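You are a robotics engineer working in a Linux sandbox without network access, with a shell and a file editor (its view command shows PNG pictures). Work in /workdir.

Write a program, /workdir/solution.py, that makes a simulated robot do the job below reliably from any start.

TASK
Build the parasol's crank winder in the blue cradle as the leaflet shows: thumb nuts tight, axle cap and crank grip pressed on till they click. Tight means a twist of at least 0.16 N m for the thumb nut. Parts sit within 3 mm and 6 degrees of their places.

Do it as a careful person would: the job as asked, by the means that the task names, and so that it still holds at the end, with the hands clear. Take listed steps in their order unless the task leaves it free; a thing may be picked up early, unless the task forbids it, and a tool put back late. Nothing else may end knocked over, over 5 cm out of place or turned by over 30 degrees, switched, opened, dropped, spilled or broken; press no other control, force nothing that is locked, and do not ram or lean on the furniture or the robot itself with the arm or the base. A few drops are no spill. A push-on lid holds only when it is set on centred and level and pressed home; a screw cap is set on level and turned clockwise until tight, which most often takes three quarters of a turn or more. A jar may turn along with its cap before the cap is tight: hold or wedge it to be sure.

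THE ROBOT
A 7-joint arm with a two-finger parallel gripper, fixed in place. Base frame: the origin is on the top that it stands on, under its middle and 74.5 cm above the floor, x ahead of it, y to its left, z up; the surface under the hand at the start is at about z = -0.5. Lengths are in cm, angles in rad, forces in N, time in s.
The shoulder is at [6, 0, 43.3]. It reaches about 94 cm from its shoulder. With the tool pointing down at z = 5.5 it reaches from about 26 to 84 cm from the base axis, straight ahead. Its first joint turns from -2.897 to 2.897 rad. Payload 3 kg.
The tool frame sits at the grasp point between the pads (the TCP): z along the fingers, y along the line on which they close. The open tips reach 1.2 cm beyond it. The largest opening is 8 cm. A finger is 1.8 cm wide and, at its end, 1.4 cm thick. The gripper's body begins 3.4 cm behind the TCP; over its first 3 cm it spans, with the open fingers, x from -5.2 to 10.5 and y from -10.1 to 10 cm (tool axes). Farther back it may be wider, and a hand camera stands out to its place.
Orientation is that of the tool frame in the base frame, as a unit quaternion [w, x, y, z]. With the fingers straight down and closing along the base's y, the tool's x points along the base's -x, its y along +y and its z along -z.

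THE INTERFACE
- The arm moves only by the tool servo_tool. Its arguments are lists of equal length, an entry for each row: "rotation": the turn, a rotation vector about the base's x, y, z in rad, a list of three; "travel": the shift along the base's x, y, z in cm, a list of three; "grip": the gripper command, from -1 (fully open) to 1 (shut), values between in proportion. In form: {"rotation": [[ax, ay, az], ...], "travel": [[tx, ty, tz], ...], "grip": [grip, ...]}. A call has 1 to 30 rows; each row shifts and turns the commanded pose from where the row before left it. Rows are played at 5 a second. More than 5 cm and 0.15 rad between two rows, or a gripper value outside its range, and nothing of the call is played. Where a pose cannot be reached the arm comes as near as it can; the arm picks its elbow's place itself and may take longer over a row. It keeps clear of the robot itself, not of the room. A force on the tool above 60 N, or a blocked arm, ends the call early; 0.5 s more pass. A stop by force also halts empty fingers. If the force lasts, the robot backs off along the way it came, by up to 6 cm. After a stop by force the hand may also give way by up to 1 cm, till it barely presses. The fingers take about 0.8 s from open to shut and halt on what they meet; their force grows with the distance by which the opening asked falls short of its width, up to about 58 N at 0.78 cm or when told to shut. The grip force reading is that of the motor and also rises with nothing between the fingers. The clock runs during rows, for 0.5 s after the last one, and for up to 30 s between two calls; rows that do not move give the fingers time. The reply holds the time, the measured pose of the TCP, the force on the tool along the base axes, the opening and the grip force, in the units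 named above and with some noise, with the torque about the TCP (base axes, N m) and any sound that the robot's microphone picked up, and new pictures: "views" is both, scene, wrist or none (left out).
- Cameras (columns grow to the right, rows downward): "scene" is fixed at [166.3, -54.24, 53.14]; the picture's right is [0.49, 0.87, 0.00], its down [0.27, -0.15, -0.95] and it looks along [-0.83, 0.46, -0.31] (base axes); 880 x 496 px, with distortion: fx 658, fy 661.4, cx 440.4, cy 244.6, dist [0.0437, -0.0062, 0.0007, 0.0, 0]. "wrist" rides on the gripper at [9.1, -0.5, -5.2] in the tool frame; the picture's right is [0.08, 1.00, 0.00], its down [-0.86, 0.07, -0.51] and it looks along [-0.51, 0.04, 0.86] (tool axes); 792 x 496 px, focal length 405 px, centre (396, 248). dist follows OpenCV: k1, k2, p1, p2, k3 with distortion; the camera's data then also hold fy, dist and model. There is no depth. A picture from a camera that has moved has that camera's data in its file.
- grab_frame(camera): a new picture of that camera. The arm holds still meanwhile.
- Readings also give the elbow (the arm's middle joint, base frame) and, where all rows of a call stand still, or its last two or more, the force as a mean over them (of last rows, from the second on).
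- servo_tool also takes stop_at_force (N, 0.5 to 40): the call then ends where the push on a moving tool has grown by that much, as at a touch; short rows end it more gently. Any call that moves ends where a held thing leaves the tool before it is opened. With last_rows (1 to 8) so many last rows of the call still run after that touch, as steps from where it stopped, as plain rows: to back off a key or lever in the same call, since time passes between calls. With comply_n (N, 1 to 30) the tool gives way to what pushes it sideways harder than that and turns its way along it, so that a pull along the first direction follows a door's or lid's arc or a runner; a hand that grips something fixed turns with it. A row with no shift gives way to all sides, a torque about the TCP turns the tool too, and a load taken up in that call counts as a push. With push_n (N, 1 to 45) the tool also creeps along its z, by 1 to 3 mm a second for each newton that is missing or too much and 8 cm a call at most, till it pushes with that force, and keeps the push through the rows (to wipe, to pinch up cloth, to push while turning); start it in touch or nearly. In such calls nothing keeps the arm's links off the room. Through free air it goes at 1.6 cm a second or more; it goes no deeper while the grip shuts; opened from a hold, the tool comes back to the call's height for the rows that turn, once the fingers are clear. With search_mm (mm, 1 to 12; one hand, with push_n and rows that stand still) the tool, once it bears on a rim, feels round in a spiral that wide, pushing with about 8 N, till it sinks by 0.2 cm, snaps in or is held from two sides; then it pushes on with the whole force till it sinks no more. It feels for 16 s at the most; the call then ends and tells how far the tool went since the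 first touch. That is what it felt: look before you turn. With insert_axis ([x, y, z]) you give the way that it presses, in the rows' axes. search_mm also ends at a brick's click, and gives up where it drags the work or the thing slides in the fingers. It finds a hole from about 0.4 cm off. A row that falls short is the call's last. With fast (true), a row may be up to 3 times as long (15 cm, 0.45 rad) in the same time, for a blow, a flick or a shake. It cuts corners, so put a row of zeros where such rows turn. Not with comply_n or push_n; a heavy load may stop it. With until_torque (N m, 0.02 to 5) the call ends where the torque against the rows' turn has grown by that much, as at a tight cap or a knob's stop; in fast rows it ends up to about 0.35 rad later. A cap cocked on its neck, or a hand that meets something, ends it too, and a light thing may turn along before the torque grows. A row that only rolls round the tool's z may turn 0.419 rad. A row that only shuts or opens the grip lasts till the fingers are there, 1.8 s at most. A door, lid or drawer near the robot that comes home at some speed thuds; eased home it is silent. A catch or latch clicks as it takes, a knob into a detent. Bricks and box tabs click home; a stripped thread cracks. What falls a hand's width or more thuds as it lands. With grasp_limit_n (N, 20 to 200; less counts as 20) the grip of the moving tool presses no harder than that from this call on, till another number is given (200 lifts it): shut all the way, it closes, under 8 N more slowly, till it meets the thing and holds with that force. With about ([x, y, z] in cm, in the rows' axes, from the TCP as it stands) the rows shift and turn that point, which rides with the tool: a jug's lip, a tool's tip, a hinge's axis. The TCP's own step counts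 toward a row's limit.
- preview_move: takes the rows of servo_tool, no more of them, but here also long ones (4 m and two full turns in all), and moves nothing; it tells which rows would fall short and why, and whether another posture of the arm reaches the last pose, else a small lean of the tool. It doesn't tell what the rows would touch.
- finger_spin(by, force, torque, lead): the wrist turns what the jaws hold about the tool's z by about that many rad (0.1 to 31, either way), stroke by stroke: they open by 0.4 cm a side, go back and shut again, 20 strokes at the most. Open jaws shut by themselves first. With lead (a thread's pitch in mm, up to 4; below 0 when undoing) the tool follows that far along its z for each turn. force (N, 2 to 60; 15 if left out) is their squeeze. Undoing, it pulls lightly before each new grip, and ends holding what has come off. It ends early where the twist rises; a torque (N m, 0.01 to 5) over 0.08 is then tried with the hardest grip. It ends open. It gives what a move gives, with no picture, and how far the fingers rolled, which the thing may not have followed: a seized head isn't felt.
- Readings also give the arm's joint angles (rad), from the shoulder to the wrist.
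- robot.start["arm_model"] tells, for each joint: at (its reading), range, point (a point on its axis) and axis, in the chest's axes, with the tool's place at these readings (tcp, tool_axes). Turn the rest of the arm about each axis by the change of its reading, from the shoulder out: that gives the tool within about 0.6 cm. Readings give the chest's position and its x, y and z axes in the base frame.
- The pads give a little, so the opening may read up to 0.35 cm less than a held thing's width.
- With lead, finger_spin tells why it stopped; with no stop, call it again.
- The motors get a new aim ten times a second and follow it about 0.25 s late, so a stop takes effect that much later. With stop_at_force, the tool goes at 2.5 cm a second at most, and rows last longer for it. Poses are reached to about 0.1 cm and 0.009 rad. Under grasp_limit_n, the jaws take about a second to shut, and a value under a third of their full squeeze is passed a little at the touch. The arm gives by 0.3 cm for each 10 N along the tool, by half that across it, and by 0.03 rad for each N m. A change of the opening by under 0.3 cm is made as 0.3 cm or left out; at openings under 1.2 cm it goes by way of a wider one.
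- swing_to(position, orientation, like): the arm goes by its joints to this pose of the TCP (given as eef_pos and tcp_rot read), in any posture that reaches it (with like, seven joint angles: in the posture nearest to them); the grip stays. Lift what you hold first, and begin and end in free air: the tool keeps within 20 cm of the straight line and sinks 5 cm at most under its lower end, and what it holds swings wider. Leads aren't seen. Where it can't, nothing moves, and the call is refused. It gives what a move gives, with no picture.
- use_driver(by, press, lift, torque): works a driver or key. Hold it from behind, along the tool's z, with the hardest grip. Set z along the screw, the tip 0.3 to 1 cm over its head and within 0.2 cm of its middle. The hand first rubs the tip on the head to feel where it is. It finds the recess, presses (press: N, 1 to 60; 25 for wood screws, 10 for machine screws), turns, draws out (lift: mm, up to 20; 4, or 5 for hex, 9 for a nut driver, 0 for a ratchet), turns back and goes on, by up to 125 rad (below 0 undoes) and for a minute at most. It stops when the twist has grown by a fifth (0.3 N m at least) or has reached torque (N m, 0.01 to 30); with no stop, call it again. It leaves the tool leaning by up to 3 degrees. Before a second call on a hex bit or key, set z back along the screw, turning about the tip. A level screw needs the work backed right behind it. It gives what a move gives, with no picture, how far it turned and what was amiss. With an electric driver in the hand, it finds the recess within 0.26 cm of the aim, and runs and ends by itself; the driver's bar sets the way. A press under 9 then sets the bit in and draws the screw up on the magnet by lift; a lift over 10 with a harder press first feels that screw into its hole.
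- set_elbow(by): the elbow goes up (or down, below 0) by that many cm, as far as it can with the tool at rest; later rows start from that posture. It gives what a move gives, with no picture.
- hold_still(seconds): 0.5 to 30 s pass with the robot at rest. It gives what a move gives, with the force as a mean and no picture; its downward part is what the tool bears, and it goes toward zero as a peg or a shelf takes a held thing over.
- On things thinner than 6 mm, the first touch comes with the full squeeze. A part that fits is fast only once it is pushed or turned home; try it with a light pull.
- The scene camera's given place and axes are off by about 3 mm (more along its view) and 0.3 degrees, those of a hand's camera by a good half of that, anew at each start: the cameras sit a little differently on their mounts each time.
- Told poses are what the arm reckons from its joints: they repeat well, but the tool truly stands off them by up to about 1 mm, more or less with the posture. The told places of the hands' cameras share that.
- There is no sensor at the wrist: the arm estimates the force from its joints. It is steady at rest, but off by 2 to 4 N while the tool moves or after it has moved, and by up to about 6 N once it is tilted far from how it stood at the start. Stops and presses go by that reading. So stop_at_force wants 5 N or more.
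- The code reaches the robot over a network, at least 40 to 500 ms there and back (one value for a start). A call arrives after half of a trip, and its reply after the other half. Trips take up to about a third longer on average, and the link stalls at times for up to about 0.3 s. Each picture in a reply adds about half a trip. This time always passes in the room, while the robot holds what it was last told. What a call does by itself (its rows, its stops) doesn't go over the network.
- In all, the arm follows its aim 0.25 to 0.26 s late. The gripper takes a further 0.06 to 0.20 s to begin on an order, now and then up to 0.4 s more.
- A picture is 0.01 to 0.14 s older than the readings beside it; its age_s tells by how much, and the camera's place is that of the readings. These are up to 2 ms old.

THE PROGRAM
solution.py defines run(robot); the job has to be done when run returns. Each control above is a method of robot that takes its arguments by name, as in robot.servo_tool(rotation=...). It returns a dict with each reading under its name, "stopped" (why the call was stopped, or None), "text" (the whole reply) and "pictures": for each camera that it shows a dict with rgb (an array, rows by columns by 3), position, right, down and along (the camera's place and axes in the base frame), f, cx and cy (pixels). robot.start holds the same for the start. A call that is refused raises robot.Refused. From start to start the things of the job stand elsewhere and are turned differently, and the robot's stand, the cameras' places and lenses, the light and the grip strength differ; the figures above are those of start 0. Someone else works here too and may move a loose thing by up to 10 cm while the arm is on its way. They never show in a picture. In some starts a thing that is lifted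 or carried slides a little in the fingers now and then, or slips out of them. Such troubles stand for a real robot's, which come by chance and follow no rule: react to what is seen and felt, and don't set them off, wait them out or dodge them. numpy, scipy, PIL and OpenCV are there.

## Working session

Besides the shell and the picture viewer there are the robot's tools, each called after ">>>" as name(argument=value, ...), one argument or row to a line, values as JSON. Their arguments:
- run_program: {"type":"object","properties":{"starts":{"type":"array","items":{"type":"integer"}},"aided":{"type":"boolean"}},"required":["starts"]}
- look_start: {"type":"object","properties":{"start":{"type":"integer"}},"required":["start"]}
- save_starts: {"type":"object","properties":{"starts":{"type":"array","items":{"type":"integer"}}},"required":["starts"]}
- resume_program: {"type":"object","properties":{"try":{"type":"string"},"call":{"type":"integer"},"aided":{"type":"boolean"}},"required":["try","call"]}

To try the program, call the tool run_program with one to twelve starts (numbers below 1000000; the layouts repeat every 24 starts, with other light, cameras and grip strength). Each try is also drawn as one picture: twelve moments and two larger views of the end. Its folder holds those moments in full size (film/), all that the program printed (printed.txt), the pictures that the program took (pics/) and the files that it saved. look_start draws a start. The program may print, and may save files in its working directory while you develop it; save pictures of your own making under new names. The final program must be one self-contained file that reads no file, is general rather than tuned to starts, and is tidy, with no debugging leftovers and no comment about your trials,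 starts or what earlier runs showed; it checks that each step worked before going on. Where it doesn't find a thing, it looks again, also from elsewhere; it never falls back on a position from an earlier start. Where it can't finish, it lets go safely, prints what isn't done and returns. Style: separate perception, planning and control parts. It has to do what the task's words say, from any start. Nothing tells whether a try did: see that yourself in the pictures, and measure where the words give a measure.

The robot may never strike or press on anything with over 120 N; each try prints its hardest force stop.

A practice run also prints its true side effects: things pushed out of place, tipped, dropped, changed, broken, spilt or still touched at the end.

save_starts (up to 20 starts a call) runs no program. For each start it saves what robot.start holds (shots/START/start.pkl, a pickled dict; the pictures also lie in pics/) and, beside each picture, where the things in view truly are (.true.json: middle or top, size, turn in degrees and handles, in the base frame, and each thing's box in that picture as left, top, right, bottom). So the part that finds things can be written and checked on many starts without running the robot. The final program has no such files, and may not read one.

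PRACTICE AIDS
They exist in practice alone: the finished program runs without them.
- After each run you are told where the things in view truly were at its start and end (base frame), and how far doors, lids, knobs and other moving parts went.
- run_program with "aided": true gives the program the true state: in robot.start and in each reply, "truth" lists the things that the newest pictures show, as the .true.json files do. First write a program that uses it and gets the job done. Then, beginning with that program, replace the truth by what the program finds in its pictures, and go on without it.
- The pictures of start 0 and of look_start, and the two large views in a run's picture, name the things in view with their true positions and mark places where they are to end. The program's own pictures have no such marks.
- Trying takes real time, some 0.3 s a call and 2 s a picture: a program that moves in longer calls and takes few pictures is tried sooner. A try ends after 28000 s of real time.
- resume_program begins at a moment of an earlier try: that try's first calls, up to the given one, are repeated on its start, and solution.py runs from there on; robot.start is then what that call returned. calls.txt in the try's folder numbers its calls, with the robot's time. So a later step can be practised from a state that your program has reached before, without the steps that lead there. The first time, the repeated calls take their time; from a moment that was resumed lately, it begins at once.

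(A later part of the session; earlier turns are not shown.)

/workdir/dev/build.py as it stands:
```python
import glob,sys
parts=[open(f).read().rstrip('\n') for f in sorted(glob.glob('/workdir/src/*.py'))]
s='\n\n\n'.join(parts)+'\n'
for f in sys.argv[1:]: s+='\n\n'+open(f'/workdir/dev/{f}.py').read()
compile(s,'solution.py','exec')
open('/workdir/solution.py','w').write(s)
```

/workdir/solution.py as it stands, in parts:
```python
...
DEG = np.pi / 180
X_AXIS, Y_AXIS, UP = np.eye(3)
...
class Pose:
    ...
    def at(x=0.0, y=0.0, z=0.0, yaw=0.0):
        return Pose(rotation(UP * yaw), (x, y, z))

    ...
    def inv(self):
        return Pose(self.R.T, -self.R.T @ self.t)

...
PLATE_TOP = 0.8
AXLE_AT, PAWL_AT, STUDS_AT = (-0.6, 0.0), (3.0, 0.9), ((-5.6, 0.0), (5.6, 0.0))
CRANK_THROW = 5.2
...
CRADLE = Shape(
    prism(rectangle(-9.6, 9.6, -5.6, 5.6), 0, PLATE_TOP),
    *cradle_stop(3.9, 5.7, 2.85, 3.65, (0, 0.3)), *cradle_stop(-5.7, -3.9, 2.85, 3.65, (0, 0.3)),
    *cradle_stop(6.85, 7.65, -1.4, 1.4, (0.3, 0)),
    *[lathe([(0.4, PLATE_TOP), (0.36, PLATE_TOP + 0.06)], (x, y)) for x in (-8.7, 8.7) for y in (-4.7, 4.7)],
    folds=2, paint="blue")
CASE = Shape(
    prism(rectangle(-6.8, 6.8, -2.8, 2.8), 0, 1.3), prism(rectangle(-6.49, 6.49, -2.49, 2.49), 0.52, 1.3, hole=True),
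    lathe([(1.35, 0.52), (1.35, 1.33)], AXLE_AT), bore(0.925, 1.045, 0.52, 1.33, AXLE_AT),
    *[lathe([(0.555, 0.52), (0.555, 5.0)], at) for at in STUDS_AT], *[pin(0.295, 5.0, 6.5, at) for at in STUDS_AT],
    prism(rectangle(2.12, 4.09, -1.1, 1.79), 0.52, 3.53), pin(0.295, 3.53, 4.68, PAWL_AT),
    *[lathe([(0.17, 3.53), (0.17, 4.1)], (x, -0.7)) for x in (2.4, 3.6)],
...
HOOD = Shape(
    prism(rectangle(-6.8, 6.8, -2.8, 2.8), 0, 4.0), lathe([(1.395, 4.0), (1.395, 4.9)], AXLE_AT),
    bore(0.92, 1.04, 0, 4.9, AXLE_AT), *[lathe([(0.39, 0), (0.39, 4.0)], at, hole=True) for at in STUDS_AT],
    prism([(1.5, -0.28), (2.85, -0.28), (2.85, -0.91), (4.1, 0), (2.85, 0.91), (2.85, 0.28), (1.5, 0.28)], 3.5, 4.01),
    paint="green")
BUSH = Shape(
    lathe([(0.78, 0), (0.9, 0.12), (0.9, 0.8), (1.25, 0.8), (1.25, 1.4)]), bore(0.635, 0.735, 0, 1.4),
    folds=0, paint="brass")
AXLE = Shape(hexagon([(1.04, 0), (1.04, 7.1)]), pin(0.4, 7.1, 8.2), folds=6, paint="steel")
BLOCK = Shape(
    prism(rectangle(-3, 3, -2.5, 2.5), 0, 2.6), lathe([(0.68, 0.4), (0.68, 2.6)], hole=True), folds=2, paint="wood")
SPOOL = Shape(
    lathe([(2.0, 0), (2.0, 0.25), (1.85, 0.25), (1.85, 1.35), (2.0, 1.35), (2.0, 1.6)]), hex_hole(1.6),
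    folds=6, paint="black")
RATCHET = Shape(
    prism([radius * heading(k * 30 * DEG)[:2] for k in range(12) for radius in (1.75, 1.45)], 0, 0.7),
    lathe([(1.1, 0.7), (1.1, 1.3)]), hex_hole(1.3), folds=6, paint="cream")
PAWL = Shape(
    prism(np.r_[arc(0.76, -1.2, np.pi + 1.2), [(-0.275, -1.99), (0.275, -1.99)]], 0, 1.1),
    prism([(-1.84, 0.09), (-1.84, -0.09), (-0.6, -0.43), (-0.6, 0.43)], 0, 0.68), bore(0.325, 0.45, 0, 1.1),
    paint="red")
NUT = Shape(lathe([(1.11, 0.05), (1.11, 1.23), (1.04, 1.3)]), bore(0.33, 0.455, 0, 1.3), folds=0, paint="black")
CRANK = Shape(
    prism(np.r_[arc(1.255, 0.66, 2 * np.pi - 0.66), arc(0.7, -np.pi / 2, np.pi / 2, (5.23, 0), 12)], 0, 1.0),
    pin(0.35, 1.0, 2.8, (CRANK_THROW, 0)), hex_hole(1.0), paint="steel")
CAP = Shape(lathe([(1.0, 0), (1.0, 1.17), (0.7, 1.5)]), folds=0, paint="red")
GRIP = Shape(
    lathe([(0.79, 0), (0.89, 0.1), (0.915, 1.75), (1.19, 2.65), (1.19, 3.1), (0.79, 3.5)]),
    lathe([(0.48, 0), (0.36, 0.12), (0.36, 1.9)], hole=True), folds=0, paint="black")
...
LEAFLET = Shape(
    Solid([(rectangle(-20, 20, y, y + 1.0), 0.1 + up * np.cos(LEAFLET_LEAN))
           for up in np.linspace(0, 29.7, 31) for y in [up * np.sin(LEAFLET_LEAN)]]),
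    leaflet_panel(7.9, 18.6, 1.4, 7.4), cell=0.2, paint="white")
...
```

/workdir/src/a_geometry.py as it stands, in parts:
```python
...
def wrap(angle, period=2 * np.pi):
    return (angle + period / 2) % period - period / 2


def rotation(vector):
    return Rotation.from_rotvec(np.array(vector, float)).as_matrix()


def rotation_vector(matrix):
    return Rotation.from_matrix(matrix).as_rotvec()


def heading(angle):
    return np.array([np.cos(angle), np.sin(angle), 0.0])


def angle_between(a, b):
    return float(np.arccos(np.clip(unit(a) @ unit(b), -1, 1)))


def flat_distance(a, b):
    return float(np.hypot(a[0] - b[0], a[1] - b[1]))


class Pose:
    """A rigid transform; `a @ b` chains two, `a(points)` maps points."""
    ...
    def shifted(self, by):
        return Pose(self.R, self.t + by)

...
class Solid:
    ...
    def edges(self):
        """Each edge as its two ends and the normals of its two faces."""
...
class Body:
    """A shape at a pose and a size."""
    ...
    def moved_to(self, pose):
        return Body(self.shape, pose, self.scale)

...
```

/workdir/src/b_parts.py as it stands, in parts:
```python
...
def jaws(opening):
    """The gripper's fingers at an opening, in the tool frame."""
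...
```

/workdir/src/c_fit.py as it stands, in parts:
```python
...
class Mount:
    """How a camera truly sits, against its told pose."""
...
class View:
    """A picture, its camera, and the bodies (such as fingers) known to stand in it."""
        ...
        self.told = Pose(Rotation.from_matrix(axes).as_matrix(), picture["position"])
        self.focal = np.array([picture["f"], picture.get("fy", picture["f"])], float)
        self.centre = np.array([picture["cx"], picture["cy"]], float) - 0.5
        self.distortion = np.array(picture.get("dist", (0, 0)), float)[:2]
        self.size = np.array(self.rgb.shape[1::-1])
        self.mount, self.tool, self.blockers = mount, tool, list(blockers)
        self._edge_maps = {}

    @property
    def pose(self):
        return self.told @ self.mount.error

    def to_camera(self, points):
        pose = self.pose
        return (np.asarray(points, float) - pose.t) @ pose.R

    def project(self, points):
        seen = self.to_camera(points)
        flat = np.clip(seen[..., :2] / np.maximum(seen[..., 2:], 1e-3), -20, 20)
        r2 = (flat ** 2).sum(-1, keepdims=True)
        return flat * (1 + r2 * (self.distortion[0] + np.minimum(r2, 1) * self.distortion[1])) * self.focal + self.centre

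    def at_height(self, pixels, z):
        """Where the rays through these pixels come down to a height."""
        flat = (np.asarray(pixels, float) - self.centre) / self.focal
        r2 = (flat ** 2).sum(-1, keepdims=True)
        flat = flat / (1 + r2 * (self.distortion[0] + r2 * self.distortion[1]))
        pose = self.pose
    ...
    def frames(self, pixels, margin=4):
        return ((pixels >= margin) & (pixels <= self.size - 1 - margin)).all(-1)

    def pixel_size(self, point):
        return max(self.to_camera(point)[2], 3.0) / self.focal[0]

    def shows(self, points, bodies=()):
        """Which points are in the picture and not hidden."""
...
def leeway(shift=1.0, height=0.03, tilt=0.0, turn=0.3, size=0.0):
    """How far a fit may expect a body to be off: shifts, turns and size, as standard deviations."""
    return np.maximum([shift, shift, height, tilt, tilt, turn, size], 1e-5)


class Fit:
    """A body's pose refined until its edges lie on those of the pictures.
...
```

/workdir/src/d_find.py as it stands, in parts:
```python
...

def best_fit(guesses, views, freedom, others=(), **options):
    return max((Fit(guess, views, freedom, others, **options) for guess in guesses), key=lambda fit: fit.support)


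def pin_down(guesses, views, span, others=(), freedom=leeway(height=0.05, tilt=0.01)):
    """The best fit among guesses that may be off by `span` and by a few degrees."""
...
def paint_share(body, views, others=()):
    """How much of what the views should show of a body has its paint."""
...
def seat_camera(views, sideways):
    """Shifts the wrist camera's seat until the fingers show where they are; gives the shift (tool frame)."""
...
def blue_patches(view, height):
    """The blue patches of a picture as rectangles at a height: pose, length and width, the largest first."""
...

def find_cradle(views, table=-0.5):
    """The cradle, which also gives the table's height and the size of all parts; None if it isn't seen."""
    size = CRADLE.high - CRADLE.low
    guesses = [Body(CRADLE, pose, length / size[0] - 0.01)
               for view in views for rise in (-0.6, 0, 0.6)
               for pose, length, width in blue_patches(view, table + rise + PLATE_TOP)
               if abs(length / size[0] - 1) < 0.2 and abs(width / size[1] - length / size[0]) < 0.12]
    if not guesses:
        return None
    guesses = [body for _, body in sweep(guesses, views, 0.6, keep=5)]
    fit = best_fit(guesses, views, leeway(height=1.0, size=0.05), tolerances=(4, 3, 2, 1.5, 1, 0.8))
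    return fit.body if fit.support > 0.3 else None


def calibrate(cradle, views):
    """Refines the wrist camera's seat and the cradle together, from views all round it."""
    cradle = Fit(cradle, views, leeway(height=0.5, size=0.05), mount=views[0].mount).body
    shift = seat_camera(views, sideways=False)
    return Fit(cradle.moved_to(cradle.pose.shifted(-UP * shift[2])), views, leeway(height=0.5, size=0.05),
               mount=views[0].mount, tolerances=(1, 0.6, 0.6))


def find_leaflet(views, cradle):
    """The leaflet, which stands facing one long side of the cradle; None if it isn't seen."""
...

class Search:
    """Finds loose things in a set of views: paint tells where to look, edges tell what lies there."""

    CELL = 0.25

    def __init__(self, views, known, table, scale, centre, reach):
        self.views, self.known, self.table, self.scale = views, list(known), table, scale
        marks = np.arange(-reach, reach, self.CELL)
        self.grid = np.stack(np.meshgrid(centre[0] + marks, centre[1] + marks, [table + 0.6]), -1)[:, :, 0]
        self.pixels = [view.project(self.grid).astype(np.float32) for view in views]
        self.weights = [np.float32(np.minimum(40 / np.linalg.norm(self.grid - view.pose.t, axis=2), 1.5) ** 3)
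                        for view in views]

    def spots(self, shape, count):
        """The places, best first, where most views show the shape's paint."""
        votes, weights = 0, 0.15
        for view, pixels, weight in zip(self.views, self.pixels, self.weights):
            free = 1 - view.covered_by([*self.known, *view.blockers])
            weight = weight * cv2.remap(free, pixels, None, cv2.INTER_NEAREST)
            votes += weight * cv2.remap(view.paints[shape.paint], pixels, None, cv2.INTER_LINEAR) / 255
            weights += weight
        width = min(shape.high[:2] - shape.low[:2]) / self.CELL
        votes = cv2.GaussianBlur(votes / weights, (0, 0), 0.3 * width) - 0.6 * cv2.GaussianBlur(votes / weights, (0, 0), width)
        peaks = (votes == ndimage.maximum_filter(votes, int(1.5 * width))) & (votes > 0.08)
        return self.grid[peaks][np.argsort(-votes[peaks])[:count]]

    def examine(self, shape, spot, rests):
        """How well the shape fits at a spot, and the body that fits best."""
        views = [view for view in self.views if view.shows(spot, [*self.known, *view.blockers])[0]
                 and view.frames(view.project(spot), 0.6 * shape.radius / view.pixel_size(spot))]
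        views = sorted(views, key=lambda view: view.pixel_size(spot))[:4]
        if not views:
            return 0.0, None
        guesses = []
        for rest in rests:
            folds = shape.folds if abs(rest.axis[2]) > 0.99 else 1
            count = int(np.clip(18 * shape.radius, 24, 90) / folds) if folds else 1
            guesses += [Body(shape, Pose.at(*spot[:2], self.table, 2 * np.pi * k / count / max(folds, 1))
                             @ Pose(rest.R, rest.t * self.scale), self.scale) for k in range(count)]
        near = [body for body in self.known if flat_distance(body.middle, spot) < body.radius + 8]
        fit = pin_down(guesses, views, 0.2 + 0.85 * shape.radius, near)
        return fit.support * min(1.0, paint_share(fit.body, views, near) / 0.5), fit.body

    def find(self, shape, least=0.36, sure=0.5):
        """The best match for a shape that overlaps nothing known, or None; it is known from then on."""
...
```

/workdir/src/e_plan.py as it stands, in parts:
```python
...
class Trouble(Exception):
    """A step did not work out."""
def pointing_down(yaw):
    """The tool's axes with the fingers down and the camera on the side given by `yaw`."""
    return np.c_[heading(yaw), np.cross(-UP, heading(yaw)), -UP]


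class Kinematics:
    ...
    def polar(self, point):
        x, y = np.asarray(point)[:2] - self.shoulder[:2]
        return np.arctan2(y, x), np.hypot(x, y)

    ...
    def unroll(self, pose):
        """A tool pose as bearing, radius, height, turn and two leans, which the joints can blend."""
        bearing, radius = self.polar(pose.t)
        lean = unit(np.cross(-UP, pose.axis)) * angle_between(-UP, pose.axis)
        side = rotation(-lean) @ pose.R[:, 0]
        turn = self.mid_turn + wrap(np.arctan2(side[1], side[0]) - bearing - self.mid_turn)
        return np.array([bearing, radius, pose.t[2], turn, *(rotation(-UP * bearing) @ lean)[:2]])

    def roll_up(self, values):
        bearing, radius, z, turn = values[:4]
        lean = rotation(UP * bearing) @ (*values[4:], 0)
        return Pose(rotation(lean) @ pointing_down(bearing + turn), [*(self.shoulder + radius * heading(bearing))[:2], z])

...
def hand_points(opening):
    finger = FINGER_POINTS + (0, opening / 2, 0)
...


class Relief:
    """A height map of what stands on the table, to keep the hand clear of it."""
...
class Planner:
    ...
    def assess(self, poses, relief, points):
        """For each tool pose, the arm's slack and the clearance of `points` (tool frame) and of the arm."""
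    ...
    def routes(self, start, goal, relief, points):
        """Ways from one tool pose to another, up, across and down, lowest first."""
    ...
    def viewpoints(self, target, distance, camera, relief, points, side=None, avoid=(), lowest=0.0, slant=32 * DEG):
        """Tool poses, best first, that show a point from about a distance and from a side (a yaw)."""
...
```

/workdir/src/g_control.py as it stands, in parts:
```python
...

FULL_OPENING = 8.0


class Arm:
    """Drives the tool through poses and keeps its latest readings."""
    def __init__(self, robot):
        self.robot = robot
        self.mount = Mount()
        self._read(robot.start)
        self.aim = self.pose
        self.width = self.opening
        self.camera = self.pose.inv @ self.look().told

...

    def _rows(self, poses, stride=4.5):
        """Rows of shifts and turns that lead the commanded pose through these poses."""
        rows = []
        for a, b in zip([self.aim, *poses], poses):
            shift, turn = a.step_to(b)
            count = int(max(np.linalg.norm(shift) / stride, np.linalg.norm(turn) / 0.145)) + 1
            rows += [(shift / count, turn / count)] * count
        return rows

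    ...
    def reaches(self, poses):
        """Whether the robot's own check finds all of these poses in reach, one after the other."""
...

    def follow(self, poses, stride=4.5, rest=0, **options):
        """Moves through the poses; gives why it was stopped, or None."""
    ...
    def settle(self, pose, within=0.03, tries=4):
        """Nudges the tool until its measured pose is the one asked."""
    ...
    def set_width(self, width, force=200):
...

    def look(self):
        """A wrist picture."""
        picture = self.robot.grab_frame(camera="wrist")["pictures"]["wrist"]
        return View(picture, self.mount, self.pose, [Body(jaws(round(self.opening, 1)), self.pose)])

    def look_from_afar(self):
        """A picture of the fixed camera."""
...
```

```bash
cd /workdir && cat > src/f_grasp.py <<'EOF'
# ======================================================================================
# Planning: the leaflet's steps, and how to hold each part
# ======================================================================================

PAD_MIDDLE, PAD_HALF, PAD_ROUNDING = 0.33, 0.44, 0.44
FULL_OPENING = 8.0
ALL_ROUND = range(0, 180, 15)


class Pinch:
    """Where the pads can hold a part: on an upright line from `low` to `high`, closing along one of `yaws` (degrees)."""

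    def __init__(self, width, low, high, at=(0, 0), yaws=ALL_ROUND, frame=Pose()):
        self.width, self.low, self.high, self.at, self.yaws, self.frame = width, low, high, at, yaws, frame

    def holds(self, body, table):
        """Poses of the tool, in the frame of a body on the table, that take it from above."""
        frame = body.pose @ Pose(self.frame.R, self.frame.t * body.scale)
        for yaw, flip, tilt in itertools.product(self.yaws, (0, 180), np.arange(-180, 180, 7.5) * DEG):
            closing = (yaw + flip) * DEG
            axes = rotation(heading(closing) * tilt) @ pointing_down(closing + np.pi / 2)
            down = -frame.R[2] @ axes
            if down[2] > np.cos(56 * DEG) and abs(down[1]) < 0.15:
                middle = frame(np.array([*self.at, self.low]) * body.scale + UP * pad_depth(axes[2]))
                raised = max(0, table + 0.1 + pad_depth(down) + abs(down[1]) * (self.width / 2 + 2) - middle[2])
                tool = Pose(frame.R @ axes, middle + UP * raised) @ Pose.at(z=-PAD_MIDDLE)
                line = frame(np.linspace((*self.at, self.low), (*self.at, self.high), 9) * body.scale)
                if np.linalg.norm(line - middle - UP * raised, axis=1).min() < 0.8:
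                    yield body.pose.inv @ tool


def pad_depth(way):
    """How far a pad reaches from its middle in a direction given in the tool frame."""
    return PAD_HALF * (abs(way[0]) + abs(way[2])) + PAD_ROUNDING


class Grasp:
    """A hold on a part: the tool's pose in the part's frame, the width between the pads, and their room."""

    def __init__(self, hold, width, room, cost):
        self.hold, self.width, self.cost = hold, width, cost
        self.opening = min(width + 2 * room, FULL_OPENING)


def hover_over(tool, body):
    """The tool drawn back until its tips are clear of what lies between them."""
    points = tool.inv(body(body.shape.bulk))
    return tool @ Pose.at(z=min(points[np.abs(points[:, 0]) < 1.5, 2].min(initial=0) - 2.2, -2.5))


class Step:
    """One step of the leaflet: a part, its seat in the case, and how far above the seat it meets its guide."""

    def __init__(self, name, shape, at, height, entry, pinches, spares=(), tilts=0):
        self.name, self.shape, self.seat, self.entry = name, shape, np.array([*at, height]), entry
        self.pinches, self.spares, self.tilts = pinches, [*pinches, *spares], tilts


BUSH_PINCHES = [Pinch(2.5, 0.88, 1.4)]
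NUT_PINCHES = [Pinch(2.2, 0.2, 1.3)]
STEPS = [
    Step("case", CASE, (0, 0), 0, 1.15, [Pinch(5.6, 0.2, 1.3, (x, 0), [90]) for x in (0, -0.7, 0.7, -1.3)],
         [Pinch(1.11, 3.2, 5.0, at) for at in STUDS_AT]),
    Step("lower bush", BUSH, AXLE_AT, 0.52, 0.81, BUSH_PINCHES),
    Step("axle", AXLE, AXLE_AT, 0.52, 1.4, [Pinch(1.04, 4.6, 7.1, yaws=[0, 60, 120])]),
    Step("spool", SPOOL, AXLE_AT, 1.92, 6.8, [Pinch(4.0, 0.12, 1.6)]),
    Step("ratchet wheel", RATCHET, AXLE_AT, 3.52, 5.2, [Pinch(2.2, 0.78, 1.3)]),
    Step("pawl", PAWL, PAWL_AT, 3.53, 1.15, [Pinch(2.75, 0.15, 1.1, (0, -0.615), [90])],
         [Pinch(0.55, 0.15, 1.1, (0, -1.8), [0])]),
    Step("hood", HOOD, (0, 0), 1.3, 3.8, [Pinch(5.6, 3.3, 4.0, (0, 0), [90])], [Pinch(2.79, 4.1, 4.9, AXLE_AT)]),
    Step("first thumb nut", NUT, STUDS_AT[0], 5.3, 1.2, NUT_PINCHES),
    Step("second thumb nut", NUT, STUDS_AT[1], 5.3, 1.2, NUT_PINCHES),
    Step("upper bush", BUSH, AXLE_AT, 5.4, 3.32, BUSH_PINCHES),
    Step("crank arm", CRANK, AXLE_AT, 6.8, 1.92, [Pinch(1.48, 0.15, 1.0, (2.4, 0), [90])],
         [Pinch(2.51, 0.15, 1.0, yaws=range(60, 121, 15)), Pinch(0.7, 1.1, 2.8, (CRANK_THROW, 0))]),
    Step("crank grip", GRIP, (AXLE_AT[0] + CRANK_THROW, 0), 7.8, 1.8, [Pinch(2.38, 1.9, 3.1)], tilts=60 * DEG),
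    Step("axle cap", CAP, AXLE_AT, 7.8, 0.92, [Pinch(2.0, 0.2, 1.17)]),
]


class GraspPlanner(Planner):
    """Chooses how to hold a part so that it can be both taken and put down."""

    def rate(self, poses, relief, opening):
        """A cost for how tight these tool poses are, in reach and in room; None where they can't be taken."""
        slack, clearance = self.assess(poses, relief, hand_points(opening))
        if clearance.min() <= 0:
            return None
        return 2 * (1 - slack.min()) ** 2 + 0.15 / clearance.min()

    def grasps(self, body, pinches, relief, tilts=np.pi):
        """The grasps that can take a body where it lies, best first."""
        itself, found = Relief(relief.table, [body]), []
        for rank, pinch in enumerate(pinches):
            for hold in pinch.holds(body, relief.table):
                tool, width = body.pose @ hold, pinch.width * body.scale
                if angle_between(hold.axis, -UP) > tilts + 0.01 or not itself.clearance(tool(hand_points(width + 1.4))):
                    continue
                for room in (0.7, 0.35):
                    cost = self.rate([tool, hover_over(tool, body), tool.shifted(3 * UP)], relief, width + 2 * room)
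                    if cost is not None:
                        cost += 2 * angle_between(tool.axis, -UP) ** 2 + 0.2 * rank + 0.2 / room
                        found.append(Grasp(hold, width, room, cost))
                        break
        return sorted(found, key=lambda grasp: grasp.cost)

    def fitting(self, step, body, seat, relief):
        """The best grasp, and pose at the seat, for taking a part straight to its seat; None if there is none."""
        best = None
        turns = 24 if step.shape.folds == 0 else step.shape.folds
        for grasp in self.grasps(body, step.pinches, relief, step.tilts)[:40]:
            for k in range(turns):
                goal = seat @ Pose.at(yaw=2 * np.pi * k / turns)
                tool = goal @ grasp.hold
                drop = self.drop(tool, relief, grasp.width) if step.entry > 5 else 0
                cost = self.rate([tool.shifted(UP * z) for z in (drop, step.entry + 2)], relief, grasp.width + 0.8)
                if cost is not None and (best is None or cost + grasp.cost + drop < best[0]):
                    best = cost + grasp.cost + drop, grasp, goal
        return best and best[1:]

    def drop(self, tool, relief, width):
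        """How far above a pose the hand has to stay to touch nothing."""
        heights = np.arange(0, 4, 0.1)
        clear = relief.clearance(tool(hand_points(width + 0.8)) + (heights[:, None, None] - 0.1) * UP) > 0
        return float(heights[np.argmax(clear)])
EOF
python3 - <<'EOF'
s=open('/workdir/src/g_control.py').read()
s=s.replace("FULL_OPENING = 8.0\n\n","")
s=s.replace("        self.mount = Mount()\n","        self.mount = Mount()\n        self.held = None  # the body in the fingers, in the tool frame\n")
s=s.replace('''        return View(picture, self.mount, self.pose, [Body(jaws(round(self.opening, 1)), self.pose)])''','''        return View(picture, self.mount, self.pose, [Body(jaws(round(self.opening, 1)), self.pose), *self.load])''')
s=s.replace('''    def _rows(self''','''    @property
    def load(self):
        """What the fingers hold, in the base frame, as a list."""
        return [self.held.moved_to(self.pose @ self.held.pose)] if self.held else []

    @property
    def hull(self):
        """Points all over the hand and what it holds, in the tool frame."""
        load = [self.held(self.held.shape.bulk), self.held(self.held.shape.edges[::3, 0])] if self.held else []
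        return np.concatenate([hand_points(max(self.opening, self.width)), *load])

    def _rows(self''')
open('/workdir/src/g_control.py','w').write(s)
s=open('/workdir/src/d_find.py').read()
a=s.index("class Search:")
s=s[:a]+'''class Scene:
    """What is known of the table: the fixed things, the loose parts, and those already built in."""

    def __init__(self):
        self.cradle = self.leaflet = None
        self.loose, self.built = [], []

    @property
    def table(self):
        return self.cradle.pose.t[2] if self.cradle else TABLE_GUESS

    @property
    def scale(self):
        return self.cradle.scale

    def bodies(self, but=()):
        return [b for b in (self.cradle, self.leaflet, *self.loose, *self.built) if b and b not in but]

    def around(self, body):
        """The other bodies that may hide a part of this one."""
        return [b for b in self.bodies([body]) if flat_distance(b.middle, body.middle) < b.radius + body.radius + 8]


'''+s[a:]
s=s.replace("def find_cradle(views, table=-0.5):","def find_cradle(views, table):")
s=s.replace("\n\ndef best_fit","\nTABLE_GUESS = -0.5\n\n\ndef best_fit",1)
s=s.replace("""    def __init__(self, views, known, table, scale, centre, reach):
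        self.views, self.known, self.table, self.scale = views, list(known), table, scale
""","""    def __init__(self, views, scene, centre, reach, possible):
        self.views, self.known, self.table, self.scale = views, scene.bodies(), scene.table, scene.scale
""").replace("[table + 0.6]), -1)[:, :, 0]\n","[self.table + 0.6]), -1)[:, :, 0]\n        self.possible = possible(self.grid)\n").replace("& (votes > 0.08)","& (votes > 0.08) & self.possible")
s=s.replace("        return fit.support * min(1.0, paint_share(fit.body, views, near) / 0.5), fit.body","        in_sight = fit.count * views[0].pixel_size(spot) / shape.radius / 2\n        return fit.support * min(1.0, in_sight) * min(1.0, paint_share(fit.body, views, near) / 0.5), fit.body")
open('/workdir/src/d_find.py','w').write(s)
EOF
cat > src/h_job.py <<'EOF'
# ======================================================================================
# The job: looking about
# ======================================================================================

SEARCH_ORDER = (HOOD, CASE, BLOCK, BUSH, CAP, PAWL, SPOOL, GRIP, NUT, RATCHET, CRANK, AXLE)


class Scout:
    """Moves the hand about the table without touching anything, and keeps the scene up to date."""

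    def __init__(self, robot):
        self.arm, self.planner, self.scene = Arm(robot), GraspPlanner(robot.start), Scene()
        self._relief = None, None

    def relief(self, but=()):
        bodies = self.scene.bodies(but)
        if self._relief[0] != bodies:
            self._relief = bodies, Relief(self.scene.table, bodies)
        return self._relief[1]

    def go(self, goal):
        """Takes the tool to a pose by a clear route; gives whether there was one."""
        arm = self.arm
        for route in itertools.islice(self.planner.routes(arm.aim, goal, self.relief(), arm.hull), 5):
            if arm.reaches(route):
                stopped = arm.follow(route)
                if stopped:
                    raise Trouble(f"a move was stopped: {stopped}")
                return True
        return False

    def look_at(self, point, distance, avoid=(), side=None, **wishes):
        """A wrist picture of a point, or None if there is no place to take it from."""
        arm = self.arm
        side = np.arctan2(arm.aim.R[1, 0], arm.aim.R[0, 0]) if side is None else side
        poses = self.planner.viewpoints(point, distance, arm.camera, self.relief(), arm.hull, side, avoid, **wishes)
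        return arm.look() if any(self.go(pose) for pose in itertools.islice(poses, 8)) else None

    def look_around(self, point, distance, count, views=(), **wishes):
        """Adds pictures of a point from other sides to those given, until there are `count`."""
        views = list(views)
        for _ in range(count - len(views)):
            view = self.look_at(point, distance, [view.pose.t for view in views], **wishes)
            views += [view] if view else []
        return views

    def overview(self):
        """Finds the cradle and the leaflet from high above; gives the pictures taken."""
        arm, scene, kinematics = self.arm, self.scene, self.planner.kinematics
        afar = arm.look_from_afar()
        hints = [kinematics.polar(pose.t) for pose, _, _ in blue_patches(afar, scene.table + PLATE_TOP)]
        for bearing in [b for b, radius in hints if 25 < radius < 80] + [0, 0.9, -0.9, 1.8, -1.8]:
            poses = [kinematics.roll_up([bearing + 0.3 * k, 36, 42, np.pi + 0.25 * k, 0, 0]) for k in (-1, 0, 1)]
            views = [arm.look() for pose in poses if self.go(pose)]
            if views:
                seat_camera(views, sideways=True)
                cradle = find_cradle(views, scene.table)
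                leaflet = cradle and find_leaflet([*views, afar], cradle)
                if leaflet:
                    scene.cradle, scene.leaflet = cradle, leaflet
                    return views
        raise Trouble("the cradle and the leaflet were not found")

    def measure_cradle(self, overview):
        """Looks at the cradle from all round, for its exact place and the camera's seat; gives the pictures."""
        scene = self.scene
        bearing = self.planner.kinematics.polar(scene.cradle.middle)[0]
        views = [self.look_at(scene.cradle.middle, distance, side=bearing + side * DEG, lowest=14, slant=slant * DEG)
                 for side, distance, slant in ((90, 22, 35), (135, 30, 15), (180, 22, 35), (270, 22, 35), (360, 22, 35))]
        views = [view for view in views if view]
        cradle = find_cradle(views, TABLE_GUESS) or scene.cradle
        fit = calibrate(cradle, overview + views)
        note("cradle", fit.support, fit.body.pose.t, fit.body.scale, self.arm.mount.error.t)
        flipped = fit.body.pose.R[:, 0] @ scene.leaflet.pose.R[:, 0] < 0
        scene.cradle = fit.body.moved_to(fit.body.pose @ Pose.at(yaw=np.pi * flipped))
        scene.leaflet = Fit(scene.leaflet, overview + views, leeway(height=1, size=0.05), tolerances=(5, 3, 2, 1)).body
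        return views

    def possible(self, points):
        """Which points of the table a part could lie at and be reached."""
        radius = np.linalg.norm((points - self.planner.kinematics.shoulder)[..., :2], axis=-1)
        depth = self.scene.leaflet.pose.inv(points)[..., 1]
        off_platform = ((points < Relief.PLATFORM.low) | (points > Relief.PLATFORM.high))[..., :2].any(-1)
        return (radius < 92) & (depth < 14) & (depth > -60) & off_platform

    def scan(self, centre, reach, sample):
        """Pictures that between them show the table round a point; `sample` is any earlier wrist picture."""
        marks = np.arange(-reach, reach + 1, 3.0)
        points = np.array([(centre[0] + x, centre[1] + y, self.scene.table) for x in marks for y in marks
                           if np.hypot(x, y) <= reach])
        points = points[self.possible(points) & (self.relief().clearance(points[:, None] + 2.5 * UP) > 0)]
        poses = self.planner.tour(points, sample, self.relief(), self.arm.hull, self.arm.aim)
        return [self.arm.look() for pose in poses if self.go(pose)]

    def missing(self):
        """The shapes of which fewer are known than the job has."""
        wanted = [BLOCK] + [step.shape for step in STEPS]
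        known = [body.shape for body in self.scene.bodies() + self.arm.load]
        return [shape for shape in SEARCH_ORDER for _ in range(wanted.count(shape) - known.count(shape))]

    def search(self, views, centre, reach):
        """Adds the missing things that these views show."""
        scene = self.scene
        search = Search(views, scene, centre, reach, self.possible)
        for shape in self.missing():
            body = shape in self.missing() and search.find(shape)
            scene.loose += [body] if body else []
            if body and shape is BLOCK and AXLE in self.missing():
                scene.loose.append(Body(AXLE, body.pose.shifted(UP * 0.4 * scene.scale), scene.scale))
                search.known.append(scene.loose[-1])

    def survey(self):
        views = self.overview()
        views += self.measure_cradle(views)
        centre = self.scene.cradle.middle
        self.search(views + self.scan(centre, 50, views[0]), centre, 60)
        note("missing", len(self.missing()))
EOF
python3 - <<'EOF'
s=open('/workdir/src/e_plan.py').read()
s+='''
    def tour(self, points, sample, relief, hull, start):
        """A few tool poses, in a short order, whose pictures between them show the points of the table."""
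        kinematics = self.kinematics
        bearings = [kinematics.polar(point)[0] for point in points]
        poses = [kinematics.roll_up([bearing, radius, relief.table + 22, turn * DEG, 0, 0])
                 for bearing in np.linspace(min(bearings, default=0), max(bearings, default=0), 14)
                 for radius in range(30, 75, 7) for turn in (90, 135, 180, 225, 270, 360)]
        slack, clearance = self.assess(poses, relief, hull)
        poses = list(itertools.compress(poses, (slack > 0.3) & (clearance >= 2)))
        as_seen = [(sample.tool @ pose.inv)(points) for pose in poses]
        covers = np.array([sample.shows(seen, sample.blockers) & sample.frames(sample.project(seen), 25)
                           & (np.linalg.norm(seen - sample.pose.t, axis=1) < 44) for seen in as_seen])
        need, chosen = np.ones(len(points)), []
        while poses and len(chosen) < 12 and (covers @ need).max() >= 5:
            best = np.argmax(covers @ need)
            chosen.append(poses[best])
            need[covers[best]] = np.where(need[covers[best]] == 1, 0.25, 0)
        ordered = [start]
        while chosen:
            here = kinematics.unroll(ordered[-1])
            chosen.sort(key=lambda pose: np.abs(kinematics.unroll(pose) - here)[:4] @ (40, 1, 1, 25))
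            ordered.append(chosen.pop(0))
        return ordered[1:]
'''
open('/workdir/src/e_plan.py','w').write(s)
EOF
cat > dev/job0.py <<'EOF'
def note(*a): print('[%d p%d]'%(REC.n,REC.np),*[('%.3f'%x if isinstance(x,(float,np.floating)) else x) for x in a])
def pp(p): return '%s r%s'%(p.t.round(3),(rotation_vector(p.R)/DEG).round(1))
SHAPES=dict(CASE=CASE,HOOD=HOOD,BLOCK=BLOCK,BUSH=BUSH,CAP=CAP,PAWL=PAWL,SPOOL=SPOOL,GRIP=GRIP,NUT=NUT,RATCHET=RATCHET,CRANK=CRANK,AXLE=AXLE,CRADLE=CRADLE,LEAFLET=LEAFLET)
def nm(b): return [k for k,v in SHAPES.items() if v is b.shape][0]
def dump(job):
    e=lambda b:(nm(b),rotation_vector(b.pose.R).tolist(),b.pose.t.tolist(),float(b.scale)); s=job.scene; a=job.arm
    st=dict(cradle=e(s.cradle),leaflet=e(s.leaflet),loose=[e(b) for b in s.loose],built=[e(b) for b in s.built],held=a.held and e(a.held),width=float(a.width),mount=(rotation_vector(a.mount.error.R).tolist(),a.mount.error.t.tolist()),aim=(rotation_vector(a.aim.R).tolist(),a.aim.t.tolist()))
    open('state_%d.txt'%(len(REC.calls)-1),'w').write(repr(st)); note('STATE',len(REC.calls)-1)
def restore(job,st):
    d=lambda e:Body(SHAPES[e[0]],Pose(rotation(e[1]),e[2]),e[3]); s=job.scene; a=job.arm
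    s.cradle,s.leaflet,s.loose,s.built=d(st['cradle']),d(st['leaflet']),[d(e) for e in st['loose']],[d(e) for e in st['built']]
    a.held=st['held'] and d(st['held']); a.width=st['width']; a.mount.error=Pose(rotation(st['mount'][0]),st['mount'][1]); a.aim=Pose(rotation(st['aim'][0]),st['aim'][1])

class Job(Scout):
    def swap(self,old,new):
        for L in (self.scene.loose,self.scene.built):
            if old in L: L[L.index(old)]=new
        return new
    def refit(self,body,views,freedom,span=0.5):
        sh=body.shape; g=[body]
        if sh.folds==6: g=[body.moved_to(body.pose@Pose.at(yaw=a*DEG)) for a in range(-30,30,10)]
        f=pin_down(g,views,span,self.scene.around(body),freedom)
        note('refit',nm(body),f.support,pp(body.pose.inv@f.body.pose),f.doubt[:6].round(3))
        return f
    def inspect(self,body,freedom=leeway(height=0.05,tilt=0.01)):
        views=self.look_around(body.middle,12+1.2*body.radius,2,lowest=5)
        f=self.refit(body,views,freedom)
        return self.swap(body,f.body),views
    def seat(self,step):
        s=self.scene; B={b.shape:b for b in s.built}
        base=B[CASE].pose if CASE in B else s.cradle.pose@Pose.at(z=PLATE_TOP*s.scale)
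        seat=base@Pose(t=step.seat*s.scale)
        if step.shape is AXLE: seat.t[:2]=B[BUSH].pose.t[:2]
        if AXLE in B and tuple(step.seat[:2])==AXLE_AT:
            a=B[AXLE]; seat=seat@Pose.at(yaw=wrap(a.pose.yaw-seat.yaw,np.pi/3)); seat.t[:2]=a([0,0,7.5])[:2]
        if step.shape is GRIP: seat.t[:2]=B[CRANK]([CRANK_THROW,0,2.8])[:2]
        return seat
    def in_hand(self,view):
        arm=self.arm; b=arm.load[0]
        f=Fit(b,[view],np.array([0.1,0.05,0.05,0.01,0.03,0.05,1e-5]),axes=arm.pose.R,tolerances=(5,3,2,1.2,0.8,0.6))
        note('inhand',f.support,f.count,f.moved[:3].round(3),(f.moved[3:6]/DEG).round(1),f.doubt[:6].round(3))
        arm.held=f.body.moved_to(arm.pose.inv@f.body.pose)
    def take(self,body,grasp,views):
        arm=self.arm; arm.width=grasp.opening
        assert self.go(hover_over(body.pose@grasp.hold,body))
        v=arm.look(); body=self.swap(body,self.refit(body,views+[v],leeway(height=0.05,tilt=0.01)).body)
        tool=body.pose@grasp.hold
        s=arm.follow([hover_over(tool,body),tool],stop_at_force=10); arm.settle(tool,within=0.04)
        op=arm.set_width(0); note('closed',op,'want',grasp.width,s,arm.force,pp(tool.inv@arm.pose))
        self.scene.loose.remove(body); arm.held=body.moved_to(grasp.hold.inv)
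        arm.follow([arm.aim.shifted(UP*(4.5 if body.shape is AXLE else 2.5))],stride=1.5)
        self.in_hand(arm.look())
    def bring(self,step):
        s=self.scene; arm=self.arm; note('=====',step.name)
        body=min((b for b in s.loose if b.shape is step.shape),key=lambda b:abs(self.planner.kinematics.polar(b.middle)[1]-50))
        body,views=self.inspect(body,leeway(height=0.05,tilt=0.05 if step.shape in(AXLE,GRIP) else 0.003))
        grasp,goal=self.planner.fitting(step,body,self.seat(step),self.relief([body]))
        note('grasp',pp(grasp.hold),grasp.cost)
        self.take(body,grasp,views)
        over=goal.shifted(UP*(step.entry*s.scale+1.2))
        assert self.go(over@arm.held.pose.inv)
        arm.follow([goal.shifted(UP*(step.entry*s.scale+0.4))@arm.held.pose.inv])
        v=arm.look(); self.in_hand(v); v.blockers[1:]=arm.load
        for b in [s.cradle]+s.built:
            if b.shape in (CRADLE,CASE,AXLE,HOOD,CRANK):
                f=Fit(b,[v],leeway(shift=0.1,height=0.01,turn=0.01),s.around(b)); note('  host',nm(b),f.support,f.count,f.moved[:3].round(3))
        arm.settle(goal.shifted(UP*(step.entry*s.scale+0.2))@arm.held.pose.inv,within=0.02,tries=6)
        dump(self); return goal
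    def where(self,goal): return pp(goal.inv@self.arm.load[0].pose)
    def lower(self,step,goal):
        arm=self.arm; tool=goal@arm.held.pose.inv
        drop=self.planner.drop(tool,self.relief(),arm.opening) if step.entry>5 else -0.1
        note('above',self.where(goal),'drop',drop)
        st=arm.follow([tool.shifted(UP*drop)],stride=0.25,stop_at_force=6); note('lowered',self.where(goal),st,arm.force)
        if arm.pose.t[2]-tool.t[2]>max(drop,0)+0.25:
            self.in_hand(arm.look())
            st=arm.follow([arm.aim],rest=2,push_n=8,search_mm=2,insert_axis=[0,0,-1]); arm.aim=arm.pose; note('searched',self.where(goal),st,arm.force)
    def leave(self,step,goal):
        arm=self.arm; self.in_hand(arm.look()); note('final',self.where(goal))
        arm.set_width(arm.opening+1.0); body=arm.held.moved_to(goal); arm.held=None; self.scene.built.append(body)
        arm.follow([arm.aim.shifted(UP*5.5)],stride=2); arm.width=8
        body,_=self.inspect(body,leeway(height=0.3,tilt=0.05)); note('placed',pp(goal.inv@body.pose)); dump(self)
def run(robot):
    job=Job(robot); STATE=globals().get('STATE')
    if STATE: restore(job,STATE)
    else: job.survey(); dump(job)
    for step in STEPS[len(job.scene.built):globals().get('UPTO',7)]:
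        goal=job.bring(step); job.lower(step,goal); job.leave(step,goal)
EOF
python3 dev/build.py job0 rec
```

```text
(no output)
```

>>> run_program(
  starts=[11],
  aided=true,
)

```text
start 11: the program ran to its end; ended at 217 s after 181 calls; force stops 0; side effects: none; picture: runs/014_start11/film.png
truly, at the start (base frame, cm): green winder case middle [41.1, -8.3, 2.6], turned 158.0 degrees; brass bush middle [38.2, -39.0, 0.3], turned 71.0 degrees; hex axle middle [60.5, -38.3, 3.8], turned 42.0 degrees; cord spool middle [29.7, 4.8, 0.4], turned -48.0 degrees; ratchet wheel middle [32.3, -32.3, 0.2], turned -50.0 degrees; red pawl middle [55.2, -28.3, 0.1], turned 19.0 degrees; green hood middle [53.6, -57.4, 1.9], turned 75.0 degrees; brass bush middle [26.0, -13.9, 0.3], turned 43.0 degrees; crank arm middle [43.1, -44.0, 0.9], turned 55.0 degrees; thumb nut middle [67.8, -36.5, 0.2], turned -22.0 degrees; thumb nut middle [37.7, -19.4, 0.2], turned -145.0 degrees; red axle cap middle [64.7, -23.6, 0.3], turned 57.0 degrees; crank grip middle [40.2, -32.8, 0.6], turned -138.0 degrees; leaflet middle [72.7, -10.8, 13.4], turned -47.0 degrees; wooden axle block middle [60.5, -38.3, 0.8], turned -45.0 degrees
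truly, at the end (base frame, cm): green winder case middle [48.3, -30.1, 3.4], turned -48.0 degrees; brass bush middle [47.8, -29.7, 1.6], turned 91.0 degrees; hex axle middle [47.8, -29.7, 4.7], turned -49.0 degrees; cord spool middle [29.7, 4.8, 0.4], turned -48.0 degrees; ratchet wheel middle [32.3, -32.3, 0.2], turned -50.0 degrees; red pawl middle [55.2, -28.3, 0.1], turned 19.0 degrees; green hood middle [53.6, -57.4, 1.9], turned 75.0 degrees; brass bush middle [26.0, -13.9, 0.3], turned 43.0 degrees; crank arm middle [43.1, -44.0, 0.9], turned 55.0 degrees; thumb nut middle [67.8, -36.5, 0.2], turned -22.0 degrees; thumb nut middle [37.7, -19.4, 0.2], turned -145.0 degrees; red axle cap middle [64.7, -23.6, 0.3], turned 57.0 degrees; crank grip middle [40.2, -32.8, 0.6], turned -138.0 degrees; leaflet middle [72.7, -10.8, 13.4], turned -47.0 degrees
TypeError: cannot unpack non-iterable NoneType object
real 193 cpu 33 pics 45
```

```bash
cd /workdir/runs/014_start11; cat log.txt | sed 's/  */ /g' | cut -c1-200; tail -3 calls.txt; grep -n "stop_at" calls_log.txt | cut -c1-330
```

```text
[8 p10] cradle 0.724 [ 48.203 -29.984 -0.379] 0.926 [-0.202 -0.272 0.269]
[16 p18] missing 0
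[16 p18] STATE 59
[16 p18] ===== case
[19 p20] refit CASE 0.683 [ 0.036 0.017 -0.084] r[ 0. -0.3 -0. ] [0.005 0.005 0.009 0.002 0.002 0.001]
[19 p20] grasp [-0.648 -0. 1.395] r[ 0. 180. 0.] 1.662
[20 p21] refit CASE 0.635 [-0.014 0.03 0.03 ] r[ 0.2 -0.3 -0. ] [0.003 0.002 0.004 0.001 0.001 0. ]
[26 p21] closed 5.110 want 5.186 None [ 0.27 -1.01 -0.19] [ 0.079 0.061 -0.078] r[-0. 0.2 -0.1]
[27 p22] inhand 0.663 1071 [-0.046 0.07 0.04 ] [-0. -0.2 0.3] [0.004 0.003 0.005 0.001 0.001 0.001]
[30 p23] inhand 0.586 1093 [ 0.037 -0.056 0.029] [-0. 0.2 -0.1] [0.004 0.004 0.005 0.001 0.001 0.001]
[30 p23] host CRADLE 0.530 776 [-0.018 -0.025 -0.031]
[36 p23] STATE 88
[36 p23] above [-0.013 0.001 1.23 ] r[ 0. -0.2 -0.3] drop -0.100
[37 p23] lowered [-0.018 -0.016 0.088] r[-0.1 -0. -0.3] stopped in row 6: the force on the tool changed by as much as was asked; the commanded pose now lies on the row's line, as far along as the tool
[37 p24] inhand 0.533 1088 [-0.018 -0.009 -0.02 ] [-0.1 -0.1 0. ] [0.005 0.004 0.006 0.001 0.001 0.001]
[37 p24] final [ 0.006 -0.022 0.107] r[ 0. -0.1 -0.3]
[41 p26] refit CASE 0.668 [ 0.031 -0.011 0.111] r[ 0. 0. -0.4] [0.005 0.006 0.01 0.002 0.002 0.001]
[41 p26] placed [ 0.031 -0.011 0.111] r[ 0. 0. -0.4]
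[41 p26] STATE 98
[41 p26] ===== lower bush
[43 p28] refit BUSH 0.618 [-0.015 -0.021 -0.055] r[-0. -0. -5.8] [0.006 0.009 0.013 0.003 0.003 0.112]
[43 p28] grasp [ 0. -0. 2.025] r[-127.3 -127.3 0. ] 0.361
[44 p29] refit BUSH 0.633 [ 0.007 -0.013 0.023] r[-0.1 0. -6.4] [0.006 0.01 0.011 0.006 0.007 0.089]
[50 p29] closed 2.150 want 2.315 None [ 0.35 -0.01 -0.48] [ 0.017 -0.004 -0.008] r[-0.2 0.1 -0.1]
[51 p30] inhand 0.771 200 [-0.016 0.032 -0.012] [ 0.2 -0.2 0.1] [0.04 0.008 0.025 0.007 0.007 0.047]
[53 p31] inhand 0.679 200 [-0.02 -0.011 -0.049] [-0.2 -0.5 -0.2] [0.043 0.008 0.027 0.007 0.007 0.047]
[53 p31] host CRADLE 0.642 890 [0.007 0.017 0.017]
[53 p31] host CASE 0.531 1207 [ 0.023 -0.005 0.005]
[59 p31] STATE 125
[59 p31] above [-0.009 -0.012 0.844] r[ 0. -0. -0.1] drop -0.100
[60 p31] lowered [ 0.059 -0.026 0.404] r[ 0. -0. -0.1] stopped in row 5: the force on the tool changed by as much as was asked; the commanded pose now lies on the row's line, as far along as the tool 
[60 p32] inhand 0.616 203 [ 0.08 -0.017 0.007] [ 0.1 -0.1 -0.1] [0.048 0.009 0.03 0.007 0.008 0.047]
[61 p32] searched [-0.104 0.074 0.057] r[-0.7 -0.5 1.3] stopped in row 3: it sank and bears again, or is held from two sides; the commanded pose is now the measured one [-0.31 -1.32 8.39]
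[61 p33] inhand 0.615 200 [-0.015 0.014 0.007] [-0. 0. -0.] [0.049 0.009 0.03 0.007 0.008 0.048]
[61 p33] final [-0.09 0.059 0.05 ] r[-0.7 -0.6 1.3]
[66 p35] refit BUSH 0.649 [-0.138 -0.011 -0.058] r[-1.1 1.3 -1.7] [0.01 0.01 0.011 0.014 0.014 0.117]
[66 p35] placed [-0.138 -0.011 -0.058] r[-1.1 1.3 -1.7]
[66 p35] STATE 138
[66 p35] ===== axle
[68 p37] refit AXLE 0.596 [-0.002 -0.008 -0.028] r[ 0.1 0.1 -33.3] [0.012 0.013 0.02 0.005 0.005 0.025]
[68 p37] grasp [0. 0. 5.47] r[127.3 127.3 0. ] 0.361
[69 p38] refit AXLE 0.606 [-0.026 0.013 0.009] r[0.1 0.1 0.8] [0.011 0.008 0.011 0.003 0.004 0.018]
[75 p38] closed 0.930 want 0.963 None [ 0.36 -1.1 0.63] [ 0.075 -0.022 -0.006] r[-0.3 -0.1 -0.1]
[76 p39] inhand 0.719 243 [-0.017 0.023 0.007] [-0. -0.9 0.7] [0.048 0.007 0.032 0.002 0.007 0.019]
[78 p40] inhand 0.590 243 [0.051 0.011 0.019] [ 0.2 -0.2 -1.7] [0.05 0.008 0.034 0.002 0.008 0.021]
[78 p40] host CRADLE 0.686 761 [-0.013 0.032 -0.004]
[78 p40] host CASE 0.604 1059 [-0.09 0.051 -0.01 ]
[84 p40] STATE 165
[84 p40] above [ 0.007 -0.019 1.533] r[-0.2 0. 0. ] drop -0.100
[85 p40] lowered [ 0.044 -0.079 0.023] r[-0.2 0. 0. ] stopped in row 7: the force on the tool changed by as much as was asked; the commanded pose now lies on the row's line, as far along as the tool g
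[85 p41] inhand 0.490 238 [-0.097 0.016 -0.038] [-0.1 -1.6 -0. ] [0.051 0.008 0.034 0.002 0.009 0.021]
[85 p41] final [ 0.062 -0.281 0.062] r[-1.8 -0.1 0. ]
[89 p43] refit AXLE 0.565 [-0.012 0.005 -0.022] r[ 0.1 0.3 -2.2] [0.015 0.012 0.019 0.005 0.006 0.028]
[89 p43] placed [-0.012 0.005 -0.022] r[ 0.1 0.3 -2.2]
[89 p43] STATE 175
[89 p43] ===== spool
[91 p45] refit SPOOL 0.723 [-0.061 -0.044 -0.033] r[ -0. 0.1 -13.2] [0.006 0.006 0.011 0.003 0.003 0.033]
Traceback (most recent call last):
 File "solution.py", line 1462, in run
 try: _run(REC)
 ~~~~^^^^^
 File "solution.py", line 1433, in run
 goal=job.bring(step); job.lower(step,goal); job.leave(step,goal)
 File "solution.py", line 1402, in bring
 grasp,goal=self.planner.fitting(step,body,self.seat(step),self.relief([body]))
 ^^^^^^^^^^
TypeError: cannot unpack non-iterable NoneType object
real 193 cpu 33 pics 45
179 213.8 s preview_move
180 216.6 s servo_tool
181 216.7 s grab_frame
51:21 servo_ 93.3 [0.0, -0.01, -2.47] {'stop_at_force': 10} -> [41.6, -8.49, 0.93] F [0.1, -0.4, 1.7] Tz -0.07 op 6.59 0.0
69:37 servo_ 114.8 [0.0, 0.0, -1.37] {'stop_at_force': 6} -> [47.73, -29.5, 1.82] F [-0.5, -1.4, 1.1] Tz -0.08 op 5.11 59.9 stopped in row 6: the force on the tool changed by as much as was asked; the commanded pose now lies on the row's line, as far along as the tool got
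83:45 servo_ 133.9 [0.01, 0.0, -2.48] {'stop_at_force': 10} -> [38.21, -38.95, 1.65] F [1.4, -0.3, 2.3] Tz -0.09 op 3.74 0.0
100:60 servo_ 149.8 [0.0, 0.0, -1.05] {'stop_at_force': 6} -> [47.88, -29.6, 3.23] F [-0.1, -0.8, 2.6] Tz -0.12 op 2.15 60.2 stopped in row 5: the force on the tool changed by as much as was asked; the commanded pose now lies on the row's line, as far along as the tool got
117:70 servo_ 183.0 [0.01, 0.01, -4.25] {'stop_at_force': 10} -> [60.46, -38.37, 5.37] F [0.6, -0.8, 0.9] Tz -0.06 op 2.33 0.1
134:85 servo_ 201.1 [0.0, 0.0, -1.6] {'stop_at_force': 6} -> [47.74, -29.76, 6.38] F [0.2, -0.7, 1.8] Tz -0.15 op 0.96 60.0 stopped in row 7: the force on the tool changed by as much as was asked; the commanded pose now lies on the row's line, as far along as the tool got
```

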